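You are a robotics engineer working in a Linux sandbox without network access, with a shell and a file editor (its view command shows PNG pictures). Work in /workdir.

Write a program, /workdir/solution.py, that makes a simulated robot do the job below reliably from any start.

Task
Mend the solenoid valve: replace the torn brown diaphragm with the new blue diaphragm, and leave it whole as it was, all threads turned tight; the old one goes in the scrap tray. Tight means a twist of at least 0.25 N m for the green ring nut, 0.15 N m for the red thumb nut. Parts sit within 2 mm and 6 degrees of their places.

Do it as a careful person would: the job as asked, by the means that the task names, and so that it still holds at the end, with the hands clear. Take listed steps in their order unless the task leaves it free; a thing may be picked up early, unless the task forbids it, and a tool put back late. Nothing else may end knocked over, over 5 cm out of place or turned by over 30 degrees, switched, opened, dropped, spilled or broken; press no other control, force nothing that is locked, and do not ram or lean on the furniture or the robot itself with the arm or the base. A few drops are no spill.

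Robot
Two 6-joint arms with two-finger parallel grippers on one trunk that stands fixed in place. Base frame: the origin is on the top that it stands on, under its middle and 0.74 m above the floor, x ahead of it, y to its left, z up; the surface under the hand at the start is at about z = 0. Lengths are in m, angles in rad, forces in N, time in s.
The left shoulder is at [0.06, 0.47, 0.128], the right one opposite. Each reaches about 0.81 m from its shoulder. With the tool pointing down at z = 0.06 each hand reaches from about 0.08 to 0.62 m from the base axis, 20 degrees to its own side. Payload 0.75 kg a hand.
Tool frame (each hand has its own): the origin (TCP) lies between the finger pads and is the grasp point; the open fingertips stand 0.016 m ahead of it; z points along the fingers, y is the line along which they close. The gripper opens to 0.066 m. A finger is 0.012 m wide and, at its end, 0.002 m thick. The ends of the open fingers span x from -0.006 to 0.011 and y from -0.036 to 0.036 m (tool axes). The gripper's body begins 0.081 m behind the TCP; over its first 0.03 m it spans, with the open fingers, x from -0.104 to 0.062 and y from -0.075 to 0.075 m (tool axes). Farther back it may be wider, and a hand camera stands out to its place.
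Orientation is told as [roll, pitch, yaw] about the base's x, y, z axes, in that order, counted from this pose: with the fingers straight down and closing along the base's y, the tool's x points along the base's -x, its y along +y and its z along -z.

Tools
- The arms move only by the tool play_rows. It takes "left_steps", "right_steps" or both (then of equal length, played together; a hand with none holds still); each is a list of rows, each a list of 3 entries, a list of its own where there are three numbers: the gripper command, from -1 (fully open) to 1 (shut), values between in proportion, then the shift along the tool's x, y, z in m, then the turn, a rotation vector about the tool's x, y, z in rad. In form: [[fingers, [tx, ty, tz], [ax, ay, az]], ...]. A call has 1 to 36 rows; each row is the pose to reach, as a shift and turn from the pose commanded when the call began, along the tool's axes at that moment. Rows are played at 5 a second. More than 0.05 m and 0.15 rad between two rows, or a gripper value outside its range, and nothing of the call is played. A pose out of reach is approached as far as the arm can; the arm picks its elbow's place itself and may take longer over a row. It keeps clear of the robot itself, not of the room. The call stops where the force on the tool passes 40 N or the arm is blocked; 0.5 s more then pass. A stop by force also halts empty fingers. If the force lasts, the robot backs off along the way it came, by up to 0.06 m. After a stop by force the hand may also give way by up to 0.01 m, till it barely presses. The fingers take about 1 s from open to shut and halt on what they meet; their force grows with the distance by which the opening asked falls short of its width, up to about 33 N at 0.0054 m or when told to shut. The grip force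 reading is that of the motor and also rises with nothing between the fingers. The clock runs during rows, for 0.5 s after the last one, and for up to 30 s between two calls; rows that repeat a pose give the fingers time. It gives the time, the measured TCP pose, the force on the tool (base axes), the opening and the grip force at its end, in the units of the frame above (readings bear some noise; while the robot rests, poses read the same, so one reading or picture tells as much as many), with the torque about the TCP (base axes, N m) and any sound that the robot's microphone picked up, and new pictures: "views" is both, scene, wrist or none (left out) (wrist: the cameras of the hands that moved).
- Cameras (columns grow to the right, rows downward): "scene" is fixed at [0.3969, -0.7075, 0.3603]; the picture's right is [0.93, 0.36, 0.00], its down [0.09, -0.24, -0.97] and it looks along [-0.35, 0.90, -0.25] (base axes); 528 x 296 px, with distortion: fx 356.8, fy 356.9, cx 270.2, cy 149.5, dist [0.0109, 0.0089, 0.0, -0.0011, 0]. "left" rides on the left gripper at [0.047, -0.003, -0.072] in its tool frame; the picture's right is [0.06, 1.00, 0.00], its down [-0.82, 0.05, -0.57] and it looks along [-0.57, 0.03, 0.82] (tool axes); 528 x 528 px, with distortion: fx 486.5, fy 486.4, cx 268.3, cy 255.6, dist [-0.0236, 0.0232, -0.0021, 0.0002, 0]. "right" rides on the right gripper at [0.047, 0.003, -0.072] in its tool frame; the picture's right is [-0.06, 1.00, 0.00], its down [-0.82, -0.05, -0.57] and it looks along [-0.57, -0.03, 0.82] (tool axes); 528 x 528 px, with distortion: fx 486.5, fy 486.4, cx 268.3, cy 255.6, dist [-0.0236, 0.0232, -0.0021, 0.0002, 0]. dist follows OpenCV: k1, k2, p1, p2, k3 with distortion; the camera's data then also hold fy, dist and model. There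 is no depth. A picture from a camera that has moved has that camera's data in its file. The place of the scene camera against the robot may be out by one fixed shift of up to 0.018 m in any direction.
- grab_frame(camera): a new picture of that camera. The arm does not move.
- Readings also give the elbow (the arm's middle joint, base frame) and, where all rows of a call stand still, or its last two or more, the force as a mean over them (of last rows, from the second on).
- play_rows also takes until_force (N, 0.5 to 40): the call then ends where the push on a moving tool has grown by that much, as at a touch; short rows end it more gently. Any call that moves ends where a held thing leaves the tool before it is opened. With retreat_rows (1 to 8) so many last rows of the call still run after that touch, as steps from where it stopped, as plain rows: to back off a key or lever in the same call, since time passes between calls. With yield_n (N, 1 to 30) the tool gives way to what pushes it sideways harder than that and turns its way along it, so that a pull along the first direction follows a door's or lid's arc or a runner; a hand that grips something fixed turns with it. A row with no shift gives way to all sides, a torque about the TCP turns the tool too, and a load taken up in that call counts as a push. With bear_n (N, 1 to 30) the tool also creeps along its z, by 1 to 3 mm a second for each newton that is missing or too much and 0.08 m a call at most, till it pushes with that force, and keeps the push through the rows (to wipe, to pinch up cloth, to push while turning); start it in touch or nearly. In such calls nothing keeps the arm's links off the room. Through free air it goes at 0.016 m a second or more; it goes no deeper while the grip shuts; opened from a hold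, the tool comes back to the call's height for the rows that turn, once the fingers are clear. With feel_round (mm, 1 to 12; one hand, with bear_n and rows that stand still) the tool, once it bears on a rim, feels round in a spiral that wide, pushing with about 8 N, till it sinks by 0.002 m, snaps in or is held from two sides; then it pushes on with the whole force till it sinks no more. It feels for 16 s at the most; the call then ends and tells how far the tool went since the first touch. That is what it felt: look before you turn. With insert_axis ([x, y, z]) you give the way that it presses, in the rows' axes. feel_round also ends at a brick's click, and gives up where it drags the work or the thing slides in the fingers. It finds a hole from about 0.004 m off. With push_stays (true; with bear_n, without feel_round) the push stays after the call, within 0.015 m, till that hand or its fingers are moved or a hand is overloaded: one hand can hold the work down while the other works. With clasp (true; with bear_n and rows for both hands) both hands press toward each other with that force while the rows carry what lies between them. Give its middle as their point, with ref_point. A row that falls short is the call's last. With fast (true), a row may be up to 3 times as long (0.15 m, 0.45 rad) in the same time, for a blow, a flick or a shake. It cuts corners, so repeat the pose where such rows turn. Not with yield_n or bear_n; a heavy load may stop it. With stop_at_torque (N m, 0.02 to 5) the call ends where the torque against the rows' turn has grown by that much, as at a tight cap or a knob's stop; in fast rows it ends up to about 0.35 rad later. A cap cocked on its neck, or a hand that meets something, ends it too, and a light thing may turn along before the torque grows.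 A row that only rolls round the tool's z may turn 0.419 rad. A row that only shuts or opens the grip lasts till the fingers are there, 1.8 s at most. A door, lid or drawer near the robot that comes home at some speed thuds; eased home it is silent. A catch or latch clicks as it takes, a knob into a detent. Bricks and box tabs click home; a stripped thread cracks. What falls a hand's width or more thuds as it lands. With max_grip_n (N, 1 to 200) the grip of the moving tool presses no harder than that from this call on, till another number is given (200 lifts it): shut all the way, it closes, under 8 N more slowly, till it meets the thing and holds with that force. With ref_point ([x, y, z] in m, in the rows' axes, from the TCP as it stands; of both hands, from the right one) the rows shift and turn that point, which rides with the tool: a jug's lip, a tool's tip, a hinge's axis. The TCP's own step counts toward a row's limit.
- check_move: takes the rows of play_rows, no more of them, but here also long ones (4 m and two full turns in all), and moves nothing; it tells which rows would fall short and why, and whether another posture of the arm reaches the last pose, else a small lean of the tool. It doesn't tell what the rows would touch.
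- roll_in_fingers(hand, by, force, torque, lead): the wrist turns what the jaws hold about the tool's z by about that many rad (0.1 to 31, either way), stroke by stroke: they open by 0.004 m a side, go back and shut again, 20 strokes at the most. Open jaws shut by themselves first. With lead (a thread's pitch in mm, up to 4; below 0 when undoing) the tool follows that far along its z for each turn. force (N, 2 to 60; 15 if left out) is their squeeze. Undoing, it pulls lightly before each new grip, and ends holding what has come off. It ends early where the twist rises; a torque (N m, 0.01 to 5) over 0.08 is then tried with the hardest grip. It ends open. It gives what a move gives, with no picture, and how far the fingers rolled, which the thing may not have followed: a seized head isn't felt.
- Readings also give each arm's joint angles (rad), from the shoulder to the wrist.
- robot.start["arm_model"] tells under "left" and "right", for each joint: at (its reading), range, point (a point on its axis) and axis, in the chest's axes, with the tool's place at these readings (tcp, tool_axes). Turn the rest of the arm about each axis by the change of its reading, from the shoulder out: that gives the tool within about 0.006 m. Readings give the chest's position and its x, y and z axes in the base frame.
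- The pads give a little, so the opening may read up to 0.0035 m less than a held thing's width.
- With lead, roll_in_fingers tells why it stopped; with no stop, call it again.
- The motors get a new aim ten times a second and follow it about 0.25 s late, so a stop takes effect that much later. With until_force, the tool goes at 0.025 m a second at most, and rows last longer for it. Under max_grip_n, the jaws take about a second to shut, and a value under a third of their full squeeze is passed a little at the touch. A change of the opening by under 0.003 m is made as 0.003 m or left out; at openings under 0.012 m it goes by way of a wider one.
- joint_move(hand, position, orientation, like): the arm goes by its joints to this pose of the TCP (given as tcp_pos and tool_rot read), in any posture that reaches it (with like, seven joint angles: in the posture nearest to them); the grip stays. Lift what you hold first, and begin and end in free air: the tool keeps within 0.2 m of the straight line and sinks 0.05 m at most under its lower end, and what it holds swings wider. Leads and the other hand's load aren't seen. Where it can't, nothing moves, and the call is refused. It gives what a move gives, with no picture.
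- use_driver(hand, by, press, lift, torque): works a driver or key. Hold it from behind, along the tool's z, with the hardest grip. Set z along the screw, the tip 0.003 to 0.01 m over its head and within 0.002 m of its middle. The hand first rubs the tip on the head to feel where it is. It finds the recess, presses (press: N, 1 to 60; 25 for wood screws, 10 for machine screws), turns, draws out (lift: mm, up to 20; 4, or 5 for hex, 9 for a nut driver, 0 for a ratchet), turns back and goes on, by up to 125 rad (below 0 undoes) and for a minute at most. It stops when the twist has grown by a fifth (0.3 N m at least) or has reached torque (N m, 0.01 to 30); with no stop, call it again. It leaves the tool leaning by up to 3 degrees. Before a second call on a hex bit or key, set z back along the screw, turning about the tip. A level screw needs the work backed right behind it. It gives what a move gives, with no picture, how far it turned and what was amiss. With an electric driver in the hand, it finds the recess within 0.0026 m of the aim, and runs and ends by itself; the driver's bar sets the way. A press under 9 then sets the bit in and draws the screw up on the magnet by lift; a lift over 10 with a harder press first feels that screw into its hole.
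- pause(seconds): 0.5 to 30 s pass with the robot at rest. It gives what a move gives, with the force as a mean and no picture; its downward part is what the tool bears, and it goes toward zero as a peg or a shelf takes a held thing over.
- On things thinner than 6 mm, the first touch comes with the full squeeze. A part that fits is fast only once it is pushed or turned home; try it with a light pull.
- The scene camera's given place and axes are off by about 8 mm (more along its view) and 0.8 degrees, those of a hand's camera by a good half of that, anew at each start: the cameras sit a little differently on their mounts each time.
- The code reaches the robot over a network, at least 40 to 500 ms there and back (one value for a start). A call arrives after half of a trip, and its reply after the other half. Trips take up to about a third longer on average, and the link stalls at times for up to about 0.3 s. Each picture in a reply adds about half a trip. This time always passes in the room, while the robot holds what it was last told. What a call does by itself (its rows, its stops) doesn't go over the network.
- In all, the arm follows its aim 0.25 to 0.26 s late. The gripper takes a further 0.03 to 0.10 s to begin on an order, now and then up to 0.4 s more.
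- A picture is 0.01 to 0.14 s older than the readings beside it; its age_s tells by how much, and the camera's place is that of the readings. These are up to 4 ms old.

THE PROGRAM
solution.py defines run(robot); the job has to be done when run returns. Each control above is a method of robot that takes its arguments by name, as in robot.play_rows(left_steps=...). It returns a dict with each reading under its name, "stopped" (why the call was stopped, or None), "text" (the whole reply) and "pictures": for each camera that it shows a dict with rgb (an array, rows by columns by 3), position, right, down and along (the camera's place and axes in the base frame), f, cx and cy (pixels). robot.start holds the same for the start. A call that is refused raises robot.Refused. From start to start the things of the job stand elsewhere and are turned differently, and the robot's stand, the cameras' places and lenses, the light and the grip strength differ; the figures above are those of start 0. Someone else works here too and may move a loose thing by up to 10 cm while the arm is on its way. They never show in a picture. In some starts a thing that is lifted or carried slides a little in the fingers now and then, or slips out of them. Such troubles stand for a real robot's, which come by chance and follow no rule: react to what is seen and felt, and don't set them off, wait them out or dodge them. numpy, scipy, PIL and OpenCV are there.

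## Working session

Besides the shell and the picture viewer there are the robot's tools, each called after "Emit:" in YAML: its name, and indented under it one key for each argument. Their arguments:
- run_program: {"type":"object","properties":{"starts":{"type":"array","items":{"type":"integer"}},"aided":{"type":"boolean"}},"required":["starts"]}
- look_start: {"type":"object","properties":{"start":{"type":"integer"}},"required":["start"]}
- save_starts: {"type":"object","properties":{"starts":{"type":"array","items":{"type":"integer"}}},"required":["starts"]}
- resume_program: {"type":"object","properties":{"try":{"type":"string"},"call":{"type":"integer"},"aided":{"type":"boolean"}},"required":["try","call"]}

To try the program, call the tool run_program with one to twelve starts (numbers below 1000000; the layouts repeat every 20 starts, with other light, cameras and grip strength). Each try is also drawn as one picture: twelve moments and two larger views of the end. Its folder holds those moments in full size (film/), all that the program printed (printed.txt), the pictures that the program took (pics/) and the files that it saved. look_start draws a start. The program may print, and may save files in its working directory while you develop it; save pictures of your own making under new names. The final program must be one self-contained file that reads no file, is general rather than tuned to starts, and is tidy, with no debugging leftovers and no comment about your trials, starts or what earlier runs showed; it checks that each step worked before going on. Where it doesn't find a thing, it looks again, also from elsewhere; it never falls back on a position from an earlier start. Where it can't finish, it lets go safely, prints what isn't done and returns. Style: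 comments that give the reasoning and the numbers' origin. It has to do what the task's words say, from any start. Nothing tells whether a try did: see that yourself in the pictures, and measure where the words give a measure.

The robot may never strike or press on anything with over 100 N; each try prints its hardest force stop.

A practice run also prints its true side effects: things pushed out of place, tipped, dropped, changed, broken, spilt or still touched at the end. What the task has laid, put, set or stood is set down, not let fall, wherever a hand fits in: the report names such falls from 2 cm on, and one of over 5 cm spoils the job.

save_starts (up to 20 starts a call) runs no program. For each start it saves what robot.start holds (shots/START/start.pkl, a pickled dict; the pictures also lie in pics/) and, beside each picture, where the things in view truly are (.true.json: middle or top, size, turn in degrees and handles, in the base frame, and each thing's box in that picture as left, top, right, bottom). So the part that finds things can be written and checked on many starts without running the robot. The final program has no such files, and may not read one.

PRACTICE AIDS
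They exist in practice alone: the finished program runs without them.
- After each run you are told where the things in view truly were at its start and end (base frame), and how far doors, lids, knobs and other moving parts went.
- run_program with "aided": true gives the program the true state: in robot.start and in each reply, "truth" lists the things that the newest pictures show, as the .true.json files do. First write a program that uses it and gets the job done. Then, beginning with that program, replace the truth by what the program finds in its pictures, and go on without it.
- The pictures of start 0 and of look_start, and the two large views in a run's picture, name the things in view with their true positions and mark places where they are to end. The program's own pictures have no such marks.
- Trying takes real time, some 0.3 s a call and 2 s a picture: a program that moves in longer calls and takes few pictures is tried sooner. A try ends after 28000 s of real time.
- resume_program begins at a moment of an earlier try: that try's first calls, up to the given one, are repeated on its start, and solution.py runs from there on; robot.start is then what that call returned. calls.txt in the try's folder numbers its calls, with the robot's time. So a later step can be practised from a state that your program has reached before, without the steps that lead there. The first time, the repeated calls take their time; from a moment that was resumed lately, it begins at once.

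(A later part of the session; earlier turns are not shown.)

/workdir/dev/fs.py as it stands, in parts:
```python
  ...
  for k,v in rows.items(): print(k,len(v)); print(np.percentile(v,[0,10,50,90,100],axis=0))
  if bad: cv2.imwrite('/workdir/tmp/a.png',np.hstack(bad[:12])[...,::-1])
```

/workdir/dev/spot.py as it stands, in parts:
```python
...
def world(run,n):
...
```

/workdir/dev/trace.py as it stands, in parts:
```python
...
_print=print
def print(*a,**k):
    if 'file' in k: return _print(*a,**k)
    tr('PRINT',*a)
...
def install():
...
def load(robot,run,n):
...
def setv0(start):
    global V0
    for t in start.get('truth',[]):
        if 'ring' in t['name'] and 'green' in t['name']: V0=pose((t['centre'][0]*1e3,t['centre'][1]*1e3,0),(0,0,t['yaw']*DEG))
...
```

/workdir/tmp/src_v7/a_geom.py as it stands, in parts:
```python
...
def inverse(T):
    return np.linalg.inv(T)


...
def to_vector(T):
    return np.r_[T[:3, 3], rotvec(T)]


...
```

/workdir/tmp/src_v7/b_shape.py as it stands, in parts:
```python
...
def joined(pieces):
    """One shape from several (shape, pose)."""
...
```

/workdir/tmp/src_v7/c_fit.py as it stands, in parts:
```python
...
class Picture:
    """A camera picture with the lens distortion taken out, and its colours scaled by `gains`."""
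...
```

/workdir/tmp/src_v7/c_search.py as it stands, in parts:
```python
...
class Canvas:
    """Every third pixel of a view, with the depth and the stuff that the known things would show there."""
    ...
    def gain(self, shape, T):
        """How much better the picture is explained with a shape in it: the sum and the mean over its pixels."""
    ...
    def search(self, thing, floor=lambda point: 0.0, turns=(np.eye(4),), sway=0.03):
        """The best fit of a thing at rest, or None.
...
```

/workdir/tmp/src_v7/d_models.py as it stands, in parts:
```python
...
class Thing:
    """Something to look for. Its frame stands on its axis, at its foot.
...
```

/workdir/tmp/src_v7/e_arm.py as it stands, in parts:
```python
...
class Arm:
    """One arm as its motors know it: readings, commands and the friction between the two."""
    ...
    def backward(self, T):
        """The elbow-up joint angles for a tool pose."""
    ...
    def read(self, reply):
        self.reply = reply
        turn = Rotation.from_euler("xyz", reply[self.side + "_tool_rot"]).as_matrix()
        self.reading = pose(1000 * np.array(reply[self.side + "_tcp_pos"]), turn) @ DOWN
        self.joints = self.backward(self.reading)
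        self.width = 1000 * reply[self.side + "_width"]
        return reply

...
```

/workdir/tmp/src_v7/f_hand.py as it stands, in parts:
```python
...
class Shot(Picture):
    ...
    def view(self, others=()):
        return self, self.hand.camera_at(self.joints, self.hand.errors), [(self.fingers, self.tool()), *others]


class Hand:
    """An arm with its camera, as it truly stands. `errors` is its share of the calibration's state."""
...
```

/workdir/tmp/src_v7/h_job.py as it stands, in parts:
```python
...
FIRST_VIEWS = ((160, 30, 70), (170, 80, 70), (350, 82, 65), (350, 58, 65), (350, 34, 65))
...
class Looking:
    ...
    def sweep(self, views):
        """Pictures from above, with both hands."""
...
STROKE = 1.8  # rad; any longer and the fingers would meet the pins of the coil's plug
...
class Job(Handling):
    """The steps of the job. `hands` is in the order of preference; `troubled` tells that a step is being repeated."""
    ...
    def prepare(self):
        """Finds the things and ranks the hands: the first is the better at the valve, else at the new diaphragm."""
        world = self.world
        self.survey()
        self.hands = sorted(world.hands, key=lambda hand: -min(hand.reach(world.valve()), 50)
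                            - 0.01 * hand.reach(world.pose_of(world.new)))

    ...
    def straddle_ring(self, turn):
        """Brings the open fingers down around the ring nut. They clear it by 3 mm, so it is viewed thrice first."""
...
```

View /workdir/tmp/seat_070.png

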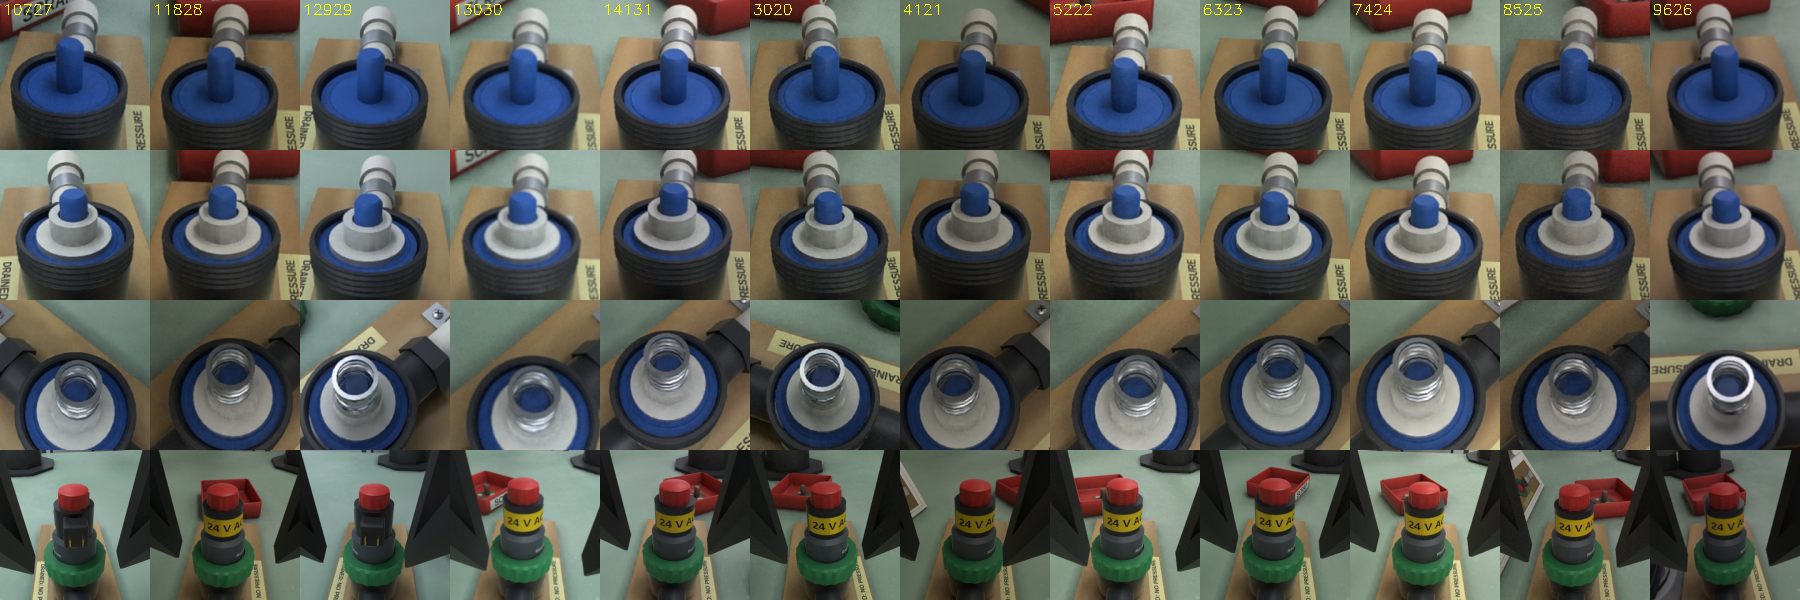

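View /workdir/tmp/slip5222.png

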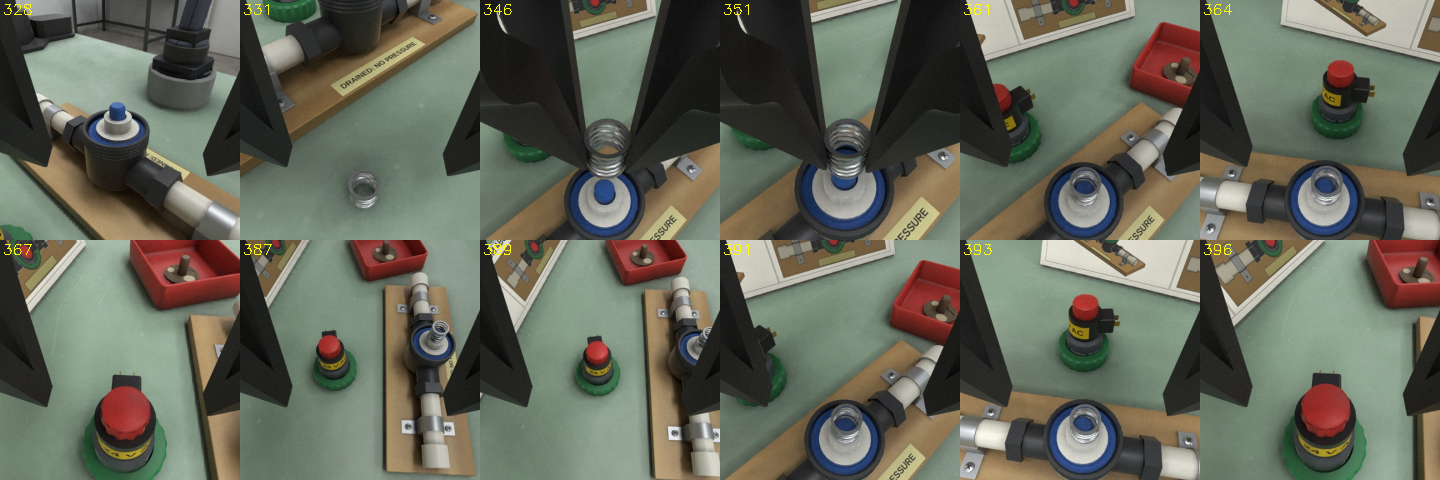

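Emit:
run_program:
  starts: [25032,36133,47234,58335,69436,70537,81638,92739,103747,214849]

```text
start 25032: the program ran to its end; ended at 724 s after 493 calls; force stops 0; side effects: none; picture: runs/071_start25032/film.png
truly, at the start (base frame, m): new blue diaphragm middle [0.114, 0.223, 0.013], turned -132.0 degrees; grey valve bonnet middle [0.25, 0.0, 0.097], turned -90.0 degrees; solenoid coil middle [0.25, -0.009, 0.11], turned -90.0 degrees; green ring nut middle [0.25, 0.0, 0.065], turned -90.0 degrees; red thumb nut middle [0.25, 0.0, 0.13], turned -90.0 degrees; scrap tray top [0.222, -0.262, 0.004], turned -60.0 degrees; scrap tray middle [0.222, -0.262, 0.018], turned -60.0 degrees; leaflet middle [0.581, -0.11, 0.133], turned -105.0 degrees
truly, at the end (base frame, m): grey valve bonnet middle [0.25, 0.0, 0.097], turned -91.0 degrees; solenoid coil middle [0.25, -0.009, 0.11], turned -91.0 degrees; green ring nut middle [0.25, 0.0, 0.065], turned 51.0 degrees; red thumb nut middle [0.25, 0.0, 0.13], turned -91.0 degrees; torn brown diaphragm middle [0.224, -0.26, 0.017], turned -90.0 degrees; scrap tray top [0.222, -0.262, 0.004], turned -60.0 degrees; scrap tray middle [0.222, -0.262, 0.018], turned -60.0 degrees
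The green ring nut took 0.45 N m (0.25 N m are asked for).
The red thumb nut took 0.32 N m (0.15 N m are asked for).
The valve is mended.

start 36133: the program ran to its end; ended at 753 s after 502 calls; force stops 0; side effects: none; picture: runs/071_start36133/film.png
truly, at the start (base frame, m): new blue diaphragm middle [0.137, 0.185, 0.013], turned -6.0 degrees; grey valve bonnet middle [0.3, 0.15, 0.097], turned -90.0 degrees; solenoid coil middle [0.3, 0.141, 0.11], turned -90.0 degrees; green ring nut middle [0.3, 0.15, 0.065], turned -90.0 degrees; red thumb nut middle [0.3, 0.15, 0.13], turned -90.0 degrees; scrap tray top [0.228, -0.108, 0.004], turned -81.0 degrees; leaflet middle [0.517, 0.281, 0.133], turned -99.0 degrees
truly, at the end (base frame, m): grey valve bonnet middle [0.3, 0.151, 0.097], turned -90.0 degrees; solenoid coil middle [0.3, 0.141, 0.11], turned -90.0 degrees; green ring nut middle [0.3, 0.15, 0.065], turned -47.0 degrees; red thumb nut middle [0.3, 0.151, 0.13], turned -92.0 degrees; torn brown diaphragm middle [0.227, -0.108, 0.017], turned -44.0 degrees; scrap tray top [0.228, -0.108, 0.004], turned -81.0 degrees; leaflet middle [0.517, 0.281, 0.133], turned -99.0 degrees; scrap tray middle [0.228, -0.108, 0.018], turned -81.0 degrees
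The green ring nut took 0.45 N m (0.25 N m are asked for).
The red thumb nut took 0.38 N m (0.15 N m are asked for).
The valve is mended.

start 47234: the program ran to its end; ended at 748 s after 489 calls; force stops 0; side effects: none; picture: runs/071_start47234/film.png
truly, at the start (base frame, m): new blue diaphragm middle [0.126, 0.172, 0.013], turned -66.0 degrees; grey valve bonnet middle [0.3, 0.05, 0.097], turned -90.0 degrees; solenoid coil middle [0.3, 0.041, 0.11], turned -90.0 degrees; green ring nut middle [0.3, 0.05, 0.065], turned -90.0 degrees; red thumb nut middle [0.3, 0.05, 0.13], turned -90.0 degrees; scrap tray top [0.305, -0.177, 0.004], turned -90.0 degrees; scrap tray middle [0.305, -0.177, 0.018], turned -90.0 degrees
truly, at the end (base frame, m): grey valve bonnet middle [0.3, 0.05, 0.097], turned -90.0 degrees; solenoid coil middle [0.3, 0.041, 0.11], turned -90.0 degrees; green ring nut middle [0.3, 0.05, 0.065], turned 52.0 degrees; red thumb nut middle [0.3, 0.05, 0.13], turned -92.0 degrees; torn brown diaphragm middle [0.305, -0.178, 0.017], turned -26.0 degrees; scrap tray top [0.305, -0.177, 0.004], turned -90.0 degrees; scrap tray middle [0.305, -0.177, 0.018], turned -90.0 degrees
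Trouble: the torn brown diaphragm had moved
The green ring nut took 0.50 N m (0.25 N m are asked for).
The red thumb nut took 0.27 N m (0.15 N m are asked for).
The valve is mended.

start 58335: the program ran to its end; ended at 741 s after 497 calls; force stops 0; side effects: none; picture: runs/071_start58335/film.png
truly, at the start (base frame, m): new blue diaphragm middle [0.321, -0.021, 0.013], turned 176.0 degrees; grey valve bonnet middle [0.15, 0.0, 0.097], turned 90.0 degrees; solenoid coil middle [0.15, 0.009, 0.11], turned 90.0 degrees; green ring nut middle [0.15, 0.0, 0.065], turned 90.0 degrees; red thumb nut middle [0.15, 0.0, 0.13], turned 90.0 degrees; scrap tray top [0.134, 0.251, 0.004], turned 78.0 degrees; scrap tray middle [0.134, 0.251, 0.018], turned 78.0 degrees
truly, at the end (base frame, m): grey valve bonnet middle [0.15, 0.0, 0.097], turned 90.0 degrees; solenoid coil middle [0.15, 0.009, 0.11], turned 90.0 degrees; green ring nut middle [0.15, 0.0, 0.065], turned -131.0 degrees; red thumb nut middle [0.15, 0.0, 0.13], turned 89.0 degrees; torn brown diaphragm middle [0.136, 0.251, 0.017], turned 91.0 degrees; scrap tray top [0.135, 0.25, 0.004], turned 78.0 degrees; scrap tray middle [0.135, 0.25, 0.018], turned 78.0 degrees
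The green ring nut took 0.52 N m (0.25 N m are asked for).
The red thumb nut took 0.33 N m (0.15 N m are asked for).
The valve is mended.

start 69436: the program ran to its end; ended at 755 s after 478 calls; force stops 0; side effects: none; picture: runs/071_start69436/film.png
truly, at the start (base frame, m): new blue diaphragm middle [0.196, -0.224, 0.013], turned 38.0 degrees; grey valve bonnet middle [0.15, 0.0, 0.097], turned 90.0 degrees; solenoid coil middle [0.15, 0.009, 0.11], turned 90.0 degrees; green ring nut middle [0.15, 0.0, 0.065], turned 90.0 degrees; red thumb nut middle [0.15, 0.0, 0.13], turned 90.0 degrees; scrap tray middle [0.09, 0.229, 0.018], turned 118.0 degrees
truly, at the end (base frame, m): grey valve bonnet middle [0.15, 0.001, 0.097], turned 90.0 degrees; solenoid coil middle [0.15, 0.01, 0.11], turned 90.0 degrees; green ring nut middle [0.15, 0.0, 0.065], turned -122.0 degrees; red thumb nut middle [0.15, 0.001, 0.13], turned 89.0 degrees; torn brown diaphragm middle [0.09, 0.229, 0.017], turned 67.0 degrees; scrap tray top [0.09, 0.229, 0.004], turned 118.0 degrees; scrap tray middle [0.09, 0.229, 0.018], turned 118.0 degrees
The green ring nut took 0.45 N m (0.25 N m are asked for).
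The red thumb nut took 0.34 N m (0.15 N m are asked for).
The valve is mended.

start 70537: the program ran to its end; ended at 189 s after 87 calls; force stops 0; side effects: none; picture: runs/071_start70537/film.png
truly, at the start (base frame, m): new blue diaphragm middle [0.156, 0.188, 0.013], turned -114.0 degrees; grey valve bonnet middle [0.25, 0.1, 0.097], turned -90.0 degrees; solenoid coil middle [0.25, 0.091, 0.11], turned -90.0 degrees; green ring nut middle [0.25, 0.1, 0.065], turned -90.0 degrees; red thumb nut middle [0.25, 0.1, 0.13], turned -90.0 degrees; scrap tray top [0.238, -0.171, 0.004], turned -76.0 degrees; scrap tray middle [0.238, -0.171, 0.018], turned -76.0 degrees; leaflet middle [0.498, 0.13, 0.133], turned -80.0 degrees
truly, at the end (base frame, m): new blue diaphragm middle [0.156, 0.188, 0.013], turned -114.0 degrees; grey valve bonnet middle [0.25, 0.1, 0.097], turned -90.0 degrees; solenoid coil middle [0.25, 0.091, 0.11], turned -90.0 degrees; green ring nut middle [0.25, 0.1, 0.065], turned -90.0 degrees; red thumb nut middle [0.25, 0.1, 0.13], turned -90.0 degrees; scrap tray top [0.238, -0.171, 0.004], turned -76.0 degrees; leaflet middle [0.498, 0.13, 0.133], turned -80.0 degrees
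Trouble: the ring nut is not where it should be
Trouble: the ring nut is not where it should be
Trouble: the ring nut is not where it should be
Trouble: the ring nut is not where it should be
Trouble: the ring nut is not where it should be
Trouble: the ring nut is not where it should be
Not done: undo the ring nut; take out the valve head; take out the spring; take out the white backing plate; put the torn diaphragm in the scrap tray; fit the new blue diaphragm; fit the white backing plate; fit the spring; fit the valve head; tighten the ring nut; tighten the thumb nut; check the work

start 81638: the program ran to its end; ended at 958 s after 600 calls; force stops 0; side effects: none; picture: runs/071_start81638/film.png
truly, at the start (base frame, m): new blue diaphragm middle [0.154, 0.166, 0.013], turned 133.0 degrees; grey valve bonnet middle [0.3, 0.05, 0.097], turned -90.0 degrees; solenoid coil middle [0.3, 0.041, 0.11], turned -90.0 degrees; green ring nut middle [0.3, 0.05, 0.065], turned -90.0 degrees; red thumb nut middle [0.3, 0.05, 0.13], turned -90.0 degrees; scrap tray middle [0.236, -0.167, 0.018], turned -111.0 degrees; leaflet middle [0.673, -0.084, 0.133], turned -84.0 degrees
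truly, at the end (base frame, m): grey valve bonnet middle [0.3, 0.051, 0.097], turned -90.0 degrees; solenoid coil middle [0.3, 0.041, 0.11], turned -90.0 degrees; green ring nut middle [0.3, 0.05, 0.065], turned 37.0 degrees; red thumb nut middle [0.3, 0.051, 0.13], turned -90.0 degrees; torn brown diaphragm middle [0.238, -0.163, 0.017], turned -70.0 degrees; scrap tray middle [0.236, -0.166, 0.018], turned -111.0 degrees
Trouble: the valve head slipped out of the fingers
Trouble: the fingers missed the spring
The green ring nut took 0.49 N m (0.25 N m are asked for).
The red thumb nut took 0.27 N m (0.15 N m are asked for).
The valve is mended.

start 92739: the program ran to its end; ended at 861 s after 457 calls; force stops 0; side effects: none; picture: runs/071_start92739/film.png
truly, at the start (base frame, m): new blue diaphragm middle [0.198, 0.253, 0.013], turned 81.0 degrees; grey valve bonnet middle [0.25, 0.0, 0.097], turned -90.0 degrees; solenoid coil middle [0.25, -0.009, 0.11], turned -90.0 degrees; green ring nut middle [0.25, 0.0, 0.065], turned -90.0 degrees; red thumb nut middle [0.25, 0.0, 0.13], turned -90.0 degrees; scrap tray top [0.137, -0.237, 0.004], turned -82.0 degrees; leaflet middle [0.524, 0.022, 0.133], turned -103.0 degrees; scrap tray middle [0.137, -0.237, 0.018], turned -82.0 degrees
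truly, at the end (base frame, m): grey valve bonnet middle [0.25, 0.0, 0.097], turned -91.0 degrees; solenoid coil middle [0.25, -0.009, 0.11], turned -91.0 degrees; green ring nut middle [0.25, 0.0, 0.065], turned 55.0 degrees; red thumb nut middle [0.25, 0.0, 0.13], turned -92.0 degrees; torn brown diaphragm middle [0.139, -0.236, 0.017], turned -90.0 degrees; scrap tray top [0.137, -0.236, 0.004], turned -82.0 degrees; scrap tray middle [0.137, -0.236, 0.018], turned -82.0 degrees
The green ring nut took 0.47 N m (0.25 N m are asked for).
The red thumb nut took 0.30 N m (0.15 N m are asked for).
The valve is mended.

start 103747: the program ran to its end; ended at 787 s after 526 calls; force stops 0; side effects: none; picture: runs/071_start103747/film.png
truly, at the start (base frame, m): new blue diaphragm middle [0.246, 0.247, 0.013], turned -46.0 degrees; grey valve bonnet middle [0.2, -0.05, 0.097], turned -90.0 degrees; solenoid coil middle [0.2, -0.059, 0.11], turned -90.0 degrees; green ring nut middle [0.2, -0.05, 0.065], turned -90.0 degrees; red thumb nut middle [0.2, -0.05, 0.13], turned -90.0 degrees; scrap tray top [0.274, -0.266, 0.004], turned -128.0 degrees; leaflet middle [0.475, 0.085, 0.133], turned -107.0 degrees; scrap tray middle [0.274, -0.266, 0.018], turned -128.0 degrees
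truly, at the end (base frame, m): new blue diaphragm middle [0.2, -0.051, 0.071], turned -46.0 degrees; valve spring middle [0.2, -0.051, 0.083], turned -100.0 degrees; grey valve bonnet middle [0.2, -0.05, 0.097], turned -90.0 degrees; solenoid coil middle [0.2, -0.059, 0.11], turned -90.0 degrees; green ring nut middle [0.2, -0.05, 0.065], turned 47.0 degrees; red thumb nut middle [0.2, -0.05, 0.13], turned -91.0 degrees; torn brown diaphragm middle [0.274, -0.265, 0.017], turned -90.0 degrees; scrap tray top [0.274, -0.266, 0.004], turned -128.0 degrees; scrap tray middle [0.274, -0.266, 0.018], turned -128.0 degrees; valve box middle [0.615, 0.45, 0.065], turned -96.0 degrees
The green ring nut took 0.46 N m (0.25 N m are asked for).
The red thumb nut took 0.28 N m (0.15 N m are asked for).
The valve is mended.

start 214849: the program ran to its end; ended at 718 s after 464 calls; force stops 0; side effects: none; picture: runs/071_start214849/film.png
truly, at the start (base frame, m): new blue diaphragm middle [0.109, -0.155, 0.013], turned -118.0 degrees; grey valve bonnet middle [0.15, 0.1, 0.097], turned 90.0 degrees; solenoid coil middle [0.15, 0.109, 0.11], turned 90.0 degrees; green ring nut middle [0.15, 0.1, 0.065], turned 90.0 degrees; red thumb nut middle [0.15, 0.1, 0.13], turned 90.0 degrees; scrap tray middle [0.015, 0.251, 0.018], turned 91.0 degrees
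truly, at the end (base frame, m): grey valve bonnet middle [0.15, 0.1, 0.097], turned 89.0 degrees; solenoid coil middle [0.15, 0.109, 0.11], turned 89.0 degrees; green ring nut middle [0.15, 0.1, 0.065], turned -132.0 degrees; red thumb nut middle [0.15, 0.1, 0.13], turned 89.0 degrees; scrap tray middle [0.015, 0.251, 0.018], turned 91.0 degrees
The green ring nut took 0.46 N m (0.25 N m are asked for).
The red thumb nut took 0.32 N m (0.15 N m are asked for).
The valve is mended.
```

```bash
cd /workdir && python3 dev/seatpics.py 071; cmp solution.py tmp/solution_v7.py && echo same; grep -n -i "open(\|pickle\|truth\|trial\|print(\| start\b" solution.py | cut -c1-170
```

```text
same
328:def fit_shape(shape, guess, spread, views, reaches, start=None):
338:    state = np.zeros(6) if start is None else np.linalg.solve(root, to_vector(inverse(guess) @ start))
348:        # A wide search holds many false steps, so the pose that suits the most points is first sought by trial.
353:            trials = move[:, None] + width * random.normal(size=(6, 1500)) * (np.arange(1500) > 0)
354:            places = np.clip(np.rint(J[rows[:, 0]] @ trials).astype(int) + reach + 1, 0, 2 * reach + 2)
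355:            total = merit[rows, places].mean(0) - 0.002 * ((state[:, None] + trials) ** 2).sum(0)
356:            move = trials[:, total.argmax()]
1643:        """The tool pose on the ring nut at the start of a stroke by `turn`, which is centred across the plug."""
1685:        """Tries the ring nut with a pull. If it follows, it is off its thread, and is set on the thread's start."""
1736:        print(f"The {name} took {most:.2f} N m ({torque} N m are asked for).")
1801:                print(f"Trouble: {trouble}")
1809:        print("Not done: " + "; ".join(step[0] for step in steps) if steps else "The valve is mended.")
```

View /workdir/tmp/seat_071.png

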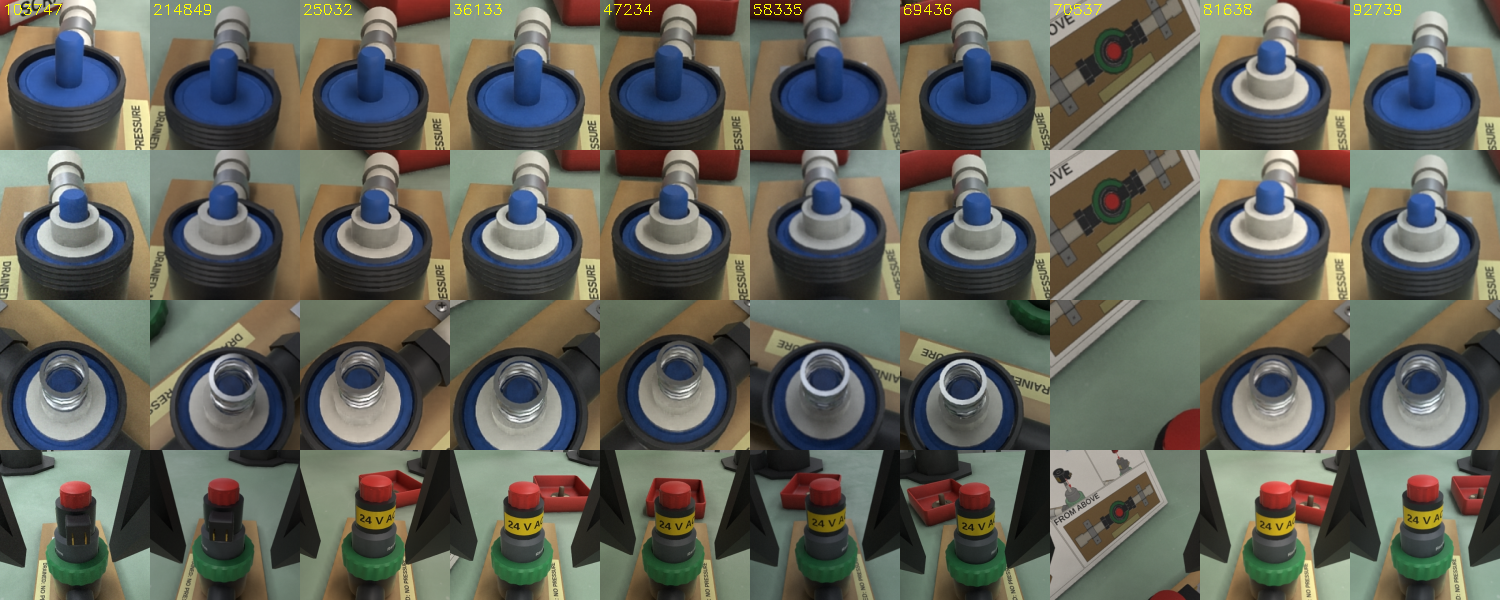

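```bash
cd /workdir && ./mk; python3 - <<'E'
import glob,cv2,numpy as np
fs=sorted(glob.glob('/workdir/runs/071_start81638/pics/*.png'))
sel=fs[-41:-23]
ims=[cv2.putText(cv2.resize(cv2.imread(f)[::-1,::-1],(220,220),interpolation=cv2.INTER_AREA),f.split('/')[-1][:3],(2,14),0,0.5,(0,255,255)) for f in sel]
cv2.imwrite('/workdir/tmp/slip81638.png',np.vstack([np.hstack(ims[i:i+6]) for i in (0,6,12)]))
E
```

```text
(no output)
```

Emit:
run_program:
  starts: [70537]
  aided: true

```text
start 70537: the program ran to its end; ended at 948 s after 515 calls; force stops 0; side effects: none; picture: runs/072_start70537/film.png
truly, at the start (base frame, m): new blue diaphragm middle [0.156, 0.188, 0.013], turned -114.0 degrees; grey valve bonnet middle [0.25, 0.1, 0.097], turned -90.0 degrees; solenoid coil middle [0.25, 0.091, 0.11], turned -90.0 degrees; green ring nut middle [0.25, 0.1, 0.065], turned -90.0 degrees; red thumb nut middle [0.25, 0.1, 0.13], turned -90.0 degrees; scrap tray top [0.238, -0.171, 0.004], turned -76.0 degrees; scrap tray middle [0.238, -0.171, 0.018], turned -76.0 degrees; leaflet middle [0.498, 0.13, 0.133], turned -80.0 degrees
truly, at the end (base frame, m): grey valve bonnet middle [0.249, 0.1, 0.097], turned -90.0 degrees; solenoid coil middle [0.249, 0.091, 0.11], turned -90.0 degrees; green ring nut middle [0.25, 0.1, 0.065], turned 135.0 degrees; red thumb nut middle [0.249, 0.1, 0.13], turned -90.0 degrees; torn brown diaphragm middle [0.239, -0.169, 0.017], turned -88.0 degrees; scrap tray top [0.238, -0.171, 0.004], turned -76.0 degrees; scrap tray middle [0.238, -0.171, 0.018], turned -76.0 degrees; leaflet middle [0.498, 0.13, 0.133], turned -80.0 degrees
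```

```bash
cd /workdir && cp tmp/solution_v7.py solution.py; head -24 runs/072*/trace.txt | cut -c1-150
```

```text
25   cal left  #1 0.93/574 [-0.1 -0.1  1.6] [ 2.6  1.7 -0. ] valve [250.6  98.7]
25   cal left  #2 0.89/446 [ 0.9 -1.5  2.4] [ 0.1 -0.1 -0.3] valve [249.4  94.2]
25   cal left  #3 0.92/653 [-0.9  0.4 -1.1] [ 0.   0.2 -0. ] valve [248.   94.1]
25   cal right  #4 0.88/632 [ 3.7  8.4 -3.4] [ 1.3 -1.9  2.3] valve [256.6  99.5]
25   cal right  #5 0.95/378 [ 2.6 -2.  -0.6] [ 0.1 -0.   0. ] valve [254.1  99. ]
25 == undo_ring t 43.0 right cpu 15
29   cal left  #6 0.98/263 [-1.6  0.   0. ] [-0.1  0.1 -0.1] valve [254.2  99. ]
31   cal left  #7 0.87/300 [ 0.4 -1.   0.1] [-0.2  0.1  0.1] valve [254.2  98.6]
33   cal left  #8 0.97/206 [-0.3  0.   0.1] [ 0.1  0.  -0.1] valve [254.1  98.6]
33  measure green ring nut True #9 0.79/340 250.2 99.9 56.1 yaw -90 lean 0.8 TRUE 250 100 foot 56 yaw -90 tilt 0
37  settle [ 0.2 -0.6 -0.5]
45   cal left  #10 0.87/127 [ 0.1 -0.1 -0.1] [0.  0.1 0.5] valve [254.3  98.7]
45  measure green ring nut True #11 0.64/154 249.8 100.4 56.4 yaw -90 lean 0.4 TRUE 250 100 foot 57 yaw 13 tilt 0
45  measure valve head True #12 0.50/249 249.8 100.4 60.7 yaw -90 lean 0.0 TRUE 250 100 foot 61 yaw -90 tilt 0
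53   cal left  #13 0.92/115 [-0.  -0.3  0.1] [-0. -0. -0.] valve [254.3  98.8]
53  measure green ring nut True #14 0.63/154 250.1 100.3 57.4 yaw -90 lean 0.3 TRUE 250 100 foot 58 yaw 115 tilt 0
53  measure valve head True #15 0.55/239 250.0 100.3 61.0 yaw -91 lean 0.0 TRUE 250 100 foot 61 yaw -90 tilt 0
60   cal left  #16 0.84/139 [-0.1  0.1 -0. ] [ 0. -0.  0.] valve [254.3  98.8]
60  measure green ring nut True #17 0.64/158 250.0 100.3 58.1 yaw -90 lean 0.3 TRUE 250 100 foot 59 yaw -142 tilt 0
60  measure valve head True #18 0.51/263 250.0 100.3 61.0 yaw -90 lean 0.1 TRUE 250 100 foot 61 yaw -90 tilt 0
67   cal left  #19 0.92/101 [ 0.  -0.1 -0.2] [-0.  -0.  -0.1] valve [254.3  98.8]
67  measure green ring nut True #20 0.64/163 249.9 100.2 58.9 yaw -90 lean 0.3 TRUE 250 100 foot 59 yaw -39 tilt 0
67  measure valve head True #21 0.56/233 250.1 100.2 61.0 yaw -91 lean 0.1 TRUE 250 100 foot 61 yaw -90 tilt 0
77   cal left  #22 0.89/108 [0.  0.1 0.1] [-0.  0. -0.] valve [254.3  98.8]
```

View /workdir/tmp/slip81638.png

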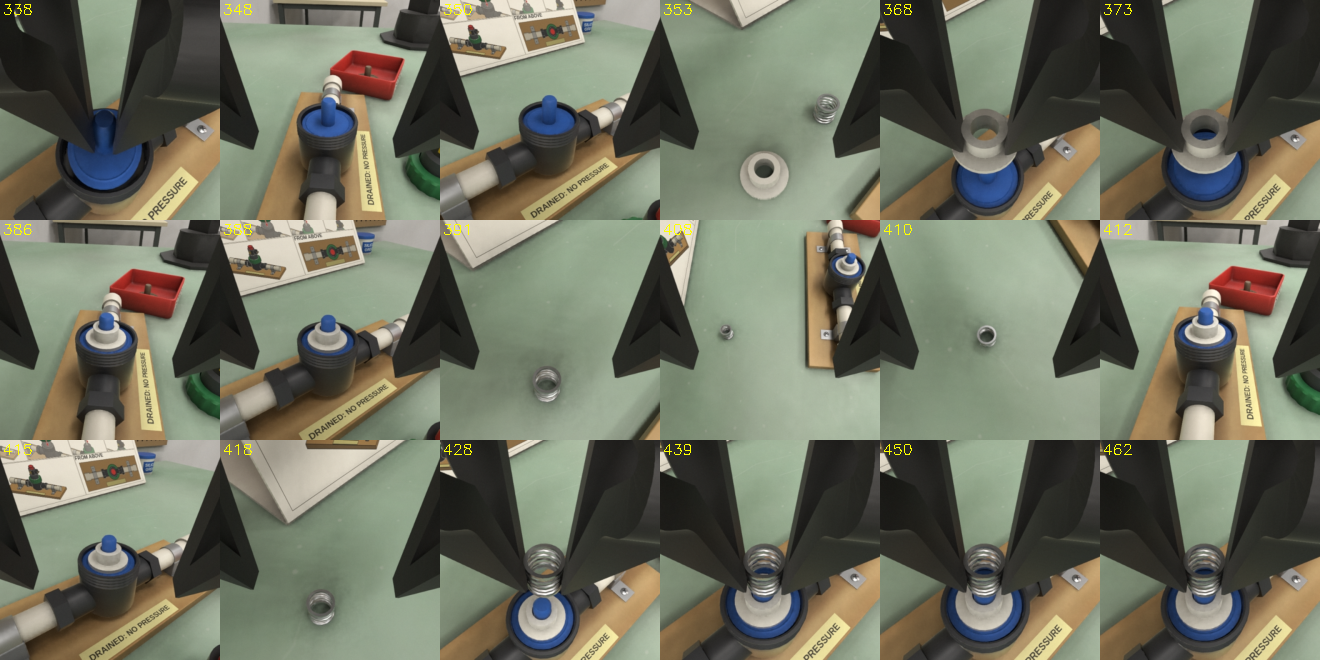

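```bash
cd /workdir && cat > dev/replay.py <<'E'
"replay.py run tracedrun : feeds a run's saved pictures through the survey and the first look at the ring"
import os,sys,glob,json
os.chdir('/workdir/tmp')
exec(''.join(open(f).read() for f in sorted(glob.glob('/workdir/src/*.py')))+open('/workdir/dev/trace.py').read())
def tr(*a): _print(*a)
d=glob.glob('/workdir/runs/'+sys.argv[1]+'*')[0]
def pic(f):
    j=json.load(open(f)); j['rgb']=cv2.imread(f[:-4]+'png')[...,::-1]; return j
class R:
    start=pickle.load(open(glob.glob('/workdir/runs/'+sys.argv[2]+'*')[0]+'/log.pkl','rb'))[2]
    fs=[f for f in sorted(glob.glob(d+'/pics/*.json')) if '/000' not in f]
    n=0; last={}; t=0
    def grab_frame(s,camera):
        f=s.fs.pop(0); assert camera in f,(camera,f); p=pic(f); s.n=int(f.split('/')[-1][:3])
        h=[h for h in J.world.hands if h.side==camera][0]
        T=Picture(p).told_pose@inverse(M[camera]); T[:3,:3]=Rotation.from_matrix(T[:3,:3]).as_matrix()
        h.arm.joints=h.arm.aim=h.arm.backward(T)
        return dict(pictures={camera:p})
LOG=R(); setv0(LOG.start); install()
for s in ('left','right'): LOG.start['pictures'][s]=pic(d+'/pics/000_%s.json'%s)
Arm.call=lambda *a,**k:None
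J=Job(LOG); W=J.world
M={h.side:inverse(h.arm.reading)@Picture(LOG.start['pictures'][h.side]).told_pose for h in W.hands}
for h in W.hands: tr(h.side,'mount',to_vector(h.mount@inverse(M[h.side])))
J.prepare(); tr('gains',[h.gains for h in W.hands],W.state[:3]); tr(W.hands[0].errors)
Hand.settle=lambda *a:None
for i in range(2):
    try: J.straddle_ring(-STROKE)
    except Trouble as e: tr(e)
E
python3 dev/replay.py 071_start70537 072 2>&1 | cut -c1-170; ls runs/071_start70537/pics/*.png | xargs -n1 basename | tr '\n' ' '
```

```text
left mount [-3.5  -4.21 -1.18 -0.    0.    0.  ]
right mount [-0.69  4.16  0.57 -0.01  0.    0.01]
31   cal left  #1 0.92/585 [-0.1 -0.1  1.7] [ 2.6  1.7 -0. ] valve [250.2  97.7]
31   cal left  #2 0.87/433 [ 0.7 -0.7  2.4] [ 0.1 -0.1 -0.1] valve [248.7  93.8]
31   cal left  #3 0.92/646 [-0.9  1.  -0.6] [-0.   0.1  0. ] valve [247.6  94.4]
31   cal right  #4 0.89/625 [ 3.4  8.9 -3.3] [ 1.2 -1.9  2.3] valve [256.4  99.9]
31   cal right  #5 0.94/377 [ 3.3 -2.  -0.8] [ 0.1 -0.   0. ] valve [253.3  99. ]
gains [array([1.14, 1.15, 1.16]), array([1.1 , 1.13, 1.15])] [253.26  99.04  -1.57]
[-0.02 -0.01 -0.    0.05 -0.01 -0.01  0.01  0.02 -0.   -0.07 -0.04  0.24 -0.15 -0.    0.   -0.    0.03  0.01  0.02  0.   -0.    0.  ]
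36   cal left  #6 0.96/125 [-0.6 -0.5 -0.9] [-0.1  0.1 -0.1] valve [253.4  98.9]
39   cal left  #7 0.90/400 [-0.4 -1.4  0.6] [-0.2  0.2 -0.1] valve [253.4  98.5]
42   cal left  #8 0.83/311 [-0.5 -0.5  0.3] [ 0.1  0.  -0.1] valve [253.2  98.4]
42  measure green ring nut True #9 0.80/310 250.0 99.8 55.6 yaw -90 lean 0.6 
50   cal left  #10 0.95/82 [-0.2  0.7 -0.4] [ 0.  0. -0.] valve [253.3  98.4]
53   cal left  #11 0.89/434 [ 0.4 -0.4  0.7] [-0.1 -0.   0. ] valve [253.3  98.2]
55   cal left  #12 0.82/308 [-0.5 -0.5  0.1] [ 0.   0.1 -0.1] valve [253.3  98.1]
55  measure green ring nut True #13 0.72/308 250.0 99.8 55.8 yaw -90 lean 1.0 
000_left.png 000_right.png 000_scene.png 007_left.png 010_left.png 012_left.png 015_left.png 017_left.png 021_right.png 024_right.png 026_right.png 029_right.png 031_right.png 036_left.png 039_left.png 042_left.png 050_left.png 053_left.png 055_left.png 063_left.png 066_left.png 068_left.png 076_left.png 078_left.png 081_left.png 088_left.png 091_left.png 093_left.png 100_left.png 103_left.png 105_left.png 
```

```bash
cd /workdir && paste <(sed -n 1,46p runs/071_start70537/calls.txt) <(sed -n 1,46p runs/072_start70537/calls.txt) | cut -c1-120; python3 - <<'E'
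import glob,json
for r in ('071_start70537','072_start70537'):
    for f in sorted(glob.glob('/workdir/runs/%s/pics/*t.json'%r))[11:16]:
        j=json.load(open(f)); print(f[-15:],j['position'],j['right'],j['along'],j['age_s'])
E
```

```text
1 1.1 s joint_move	1 1.1 s joint_move
2 3.6 s play_rows	2 3.7 s play_rows
3 4.8 s joint_move	3 4.8 s joint_move
4 9.2 s play_rows	4 9.2 s play_rows
5 11.1 s play_rows	5 11.2 s play_rows
6 11.6 s grab_frame	6 11.6 s grab_frame
7 14.9 s play_rows	7 15.0 s play_rows
8 15.4 s grab_frame	8 15.4 s grab_frame
9 18.0 s play_rows	9 18.1 s play_rows
10 18.4 s grab_frame	10 18.5 s grab_frame
11 21.0 s play_rows	11 21.1 s play_rows
12 21.5 s grab_frame	12 21.5 s grab_frame
13 24.1 s play_rows	13 24.2 s play_rows
14 24.5 s grab_frame	14 24.7 s grab_frame
15 27.8 s play_rows	15 27.9 s play_rows
16 29.7 s play_rows	16 29.9 s play_rows
17 30.2 s grab_frame	17 30.4 s grab_frame
18 33.6 s play_rows	18 33.8 s play_rows
19 34.0 s grab_frame	19 34.2 s grab_frame
20 36.6 s play_rows	20 36.8 s play_rows
21 37.1 s grab_frame	21 37.3 s grab_frame
22 39.6 s play_rows	22 39.9 s play_rows
23 40.1 s grab_frame	23 40.4 s grab_frame
24 42.7 s play_rows	24 43.0 s play_rows
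25 43.2 s grab_frame	25 43.4 s grab_frame
26 62.5 s play_rows	26 60.3 s play_rows
27 63.9 s play_rows	27 61.7 s play_rows
28 67.5 s play_rows	28 65.7 s play_rows
29 68.0 s grab_frame	29 66.1 s grab_frame
30 72.9 s play_rows	30 71.2 s play_rows
31 73.4 s grab_frame	31 71.7 s grab_frame
32 75.7 s play_rows	32 73.9 s play_rows
33 76.1 s grab_frame	33 74.4 s grab_frame
34 77.9 s play_rows	34 76.7 s play_rows
35 80.5 s play_rows	35 78.2 s play_rows
36 81.8 s play_rows	36 79.6 s play_rows
37 83.2 s play_rows	37 81.0 s play_rows
38 88.0 s play_rows	38 83.3 s play_rows
39 88.4 s grab_frame	39 84.7 s play_rows
40 93.3 s play_rows	40 86.0 s play_rows
41 93.8 s grab_frame	41 87.6 s play_rows
42 96.2 s play_rows	42 89.8 s play_rows
43 96.6 s grab_frame	43 91.3 s play_rows
44 98.3 s play_rows	44 93.3 s play_rows
45 100.9 s play_rows	45 93.8 s grab_frame
46 102.3 s play_rows	46 95.6 s play_rows
/031_right.json [0.3531, -0.279, 0.3941] [-0.5095, 0.8604, -0.0068] [0.3766, 0.2159, -0.9008] 0.047
s/036_left.json [0.2292, 0.1267, 0.2531] [0.6264, 0.7732, 0.0992] [0.6052, -0.4023, -0.687] 0.018
s/039_left.json [0.2985, 0.133, 0.2686] [0.606, -0.7799, 0.1564] [-0.2455, -0.3704, -0.8959] 0.036
s/042_left.json [0.2979, 0.1353, 0.2169] [0.5895, -0.7945, 0.1458] [-0.2449, -0.3478, -0.905] 0.035
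s/050_left.json [0.223, 0.1392, 0.2505] [0.5868, 0.7938, 0.1601] [0.6486, -0.3423, -0.6797] 0.023
/031_right.json [0.3533, -0.2784, 0.394] [-0.5084, 0.8611, -0.0097] [0.3753, 0.2113, -0.9025] 0.04
s/037_left.json [0.2126, 0.1274, 0.2465] [0.5747, 0.8172, 0.0438] [0.5007, -0.3089, -0.8086] 0.04
s/040_left.json [0.2894, 0.132, 0.2498] [0.6605, -0.7508, 0.0036] [-0.4025, -0.3581, -0.8425] 0.021
s/042_left.json [0.2892, 0.1316, 0.2011] [0.6609, -0.7504, -0.0025] [-0.4051, -0.3539, -0.8429] 0.047
s/057_left.json [0.2894, 0.1291, 0.1501] [0.6538, -0.7567, -0.0049] [-0.409, -0.3478, -0.8437] 0.021
```

```bash
cd /workdir && sed '/^J.prepare/,$d' dev/replay.py > dev/replay2.py && cat >> dev/replay2.py <<'E'
whole = Thing("valve", joined([(W.bench, np.eye(4)), (W.ring.shape, W.ring.place),(W.head.shape, W.head.place)]), "green", 68)
shots=J.sweep(FIRST_VIEWS); fs0=fit_shape
def fit_shape(*a):
    f=fs0(*a); out.append('%s %.2f/%d gain %.0f %.2f'%(ps(f.pose),f.score,f.count,*C.gain(whole.shape,f.pose))); return f
rng=np.random.default_rng(0)
for s in shots:
    q=s.joints
    for k in range(3):
        out=[]; s.joints=q+rng.normal(size=6)*2e-4*k; C=Canvas(s.view()); f=C.search(whole)
        if k==0 or any(float(o.split()[0])>300 for o in out): tr(s.n,f and ps(f.pose),'|',' | '.join(out))
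cv2.imwrite('/workdir/tmp/a.png',np.vstack([np.hstack([cv2.putText(cv2.resize(s.rgb[::-1,::-1,::-1].clip(0,255).astype(np.uint8),(260,260)),str(s.n),(2,14),0,.5,(0,255,255)) for s in shots[i:i+5]]) for i in (0,5)]))
E
python3 dev/replay2.py 071_start70537 072 2>&1 | cut -c1-260
```

```text
left mount [-3.5  -4.21 -1.18 -0.    0.    0.  ]
right mount [-0.69  4.16  0.57 -0.01  0.    0.01]
7 None | 
10 273.7 112.6 1.5 yaw -89 lean 3.1 | 273.7 112.6 1.5 yaw -89 lean 3.1 0.93/582 gain 2446 0.72 | 274.2 112.3 1.1 yaw 91 lean 3.1 0.74/529 gain 2230 0.66 | 273.7 112.6 1.6 yaw -89 lean 3.1 0.89/579 gain 2446 0.72
12 268.8 110.9 5.9 yaw -89 lean 3.0 | 268.8 110.9 5.9 yaw -89 lean 3.0 0.88/433 gain 2076 0.65 | 270.5 110.3 3.4 yaw 90 lean 3.0 0.73/417 gain 1958 0.62 | 270.5 110.3 3.4 yaw 90 lean 3.0 0.74/421 gain 1958 0.62
15 263.8 114.9 -3.2 yaw -89 lean 3.1 | 263.8 114.9 -3.2 yaw -89 lean 3.1 0.92/643 gain 3276 0.76 | 263.8 114.9 -3.1 yaw 91 lean 3.1 0.75/658 gain 2934 0.68 | 263.8 114.9 -3.2 yaw -89 lean 3.1 0.92/654 gain 3276 0.76
17 None | 266.8 144.3 -12.7 yaw -74 lean 0.9 0.07/210 gain 295 0.16 | 279.2 151.5 -13.0 yaw 91 lean 1.0 0.24/251 gain -261 -0.11
21 None | 
24 None | 253.2 53.2 -8.4 yaw -88 lean 1.8 0.25/358 gain 412 0.20 | 254.4 54.0 -9.8 yaw 92 lean 2.5 0.24/335 gain 366 0.18
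26 256.4 90.9 -3.4 yaw -89 lean 2.2 | 256.4 90.9 -3.3 yaw -89 lean 2.2 0.89/626 gain 2527 0.74 | 256.8 91.1 -3.6 yaw 91 lean 2.3 0.75/640 gain 2350 0.69 | 256.4 90.9 -3.4 yaw -89 lean 2.2 0.89/626 gain 2527 0.74
29 248.8 84.7 -10.0 yaw -89 lean 2.2 | 248.8 84.7 -10.0 yaw -89 lean 2.2 0.93/380 gain 1581 0.76 | 248.8 84.8 -10.0 yaw 91 lean 2.2 0.84/381 gain 1451 0.70
31 None | 
```

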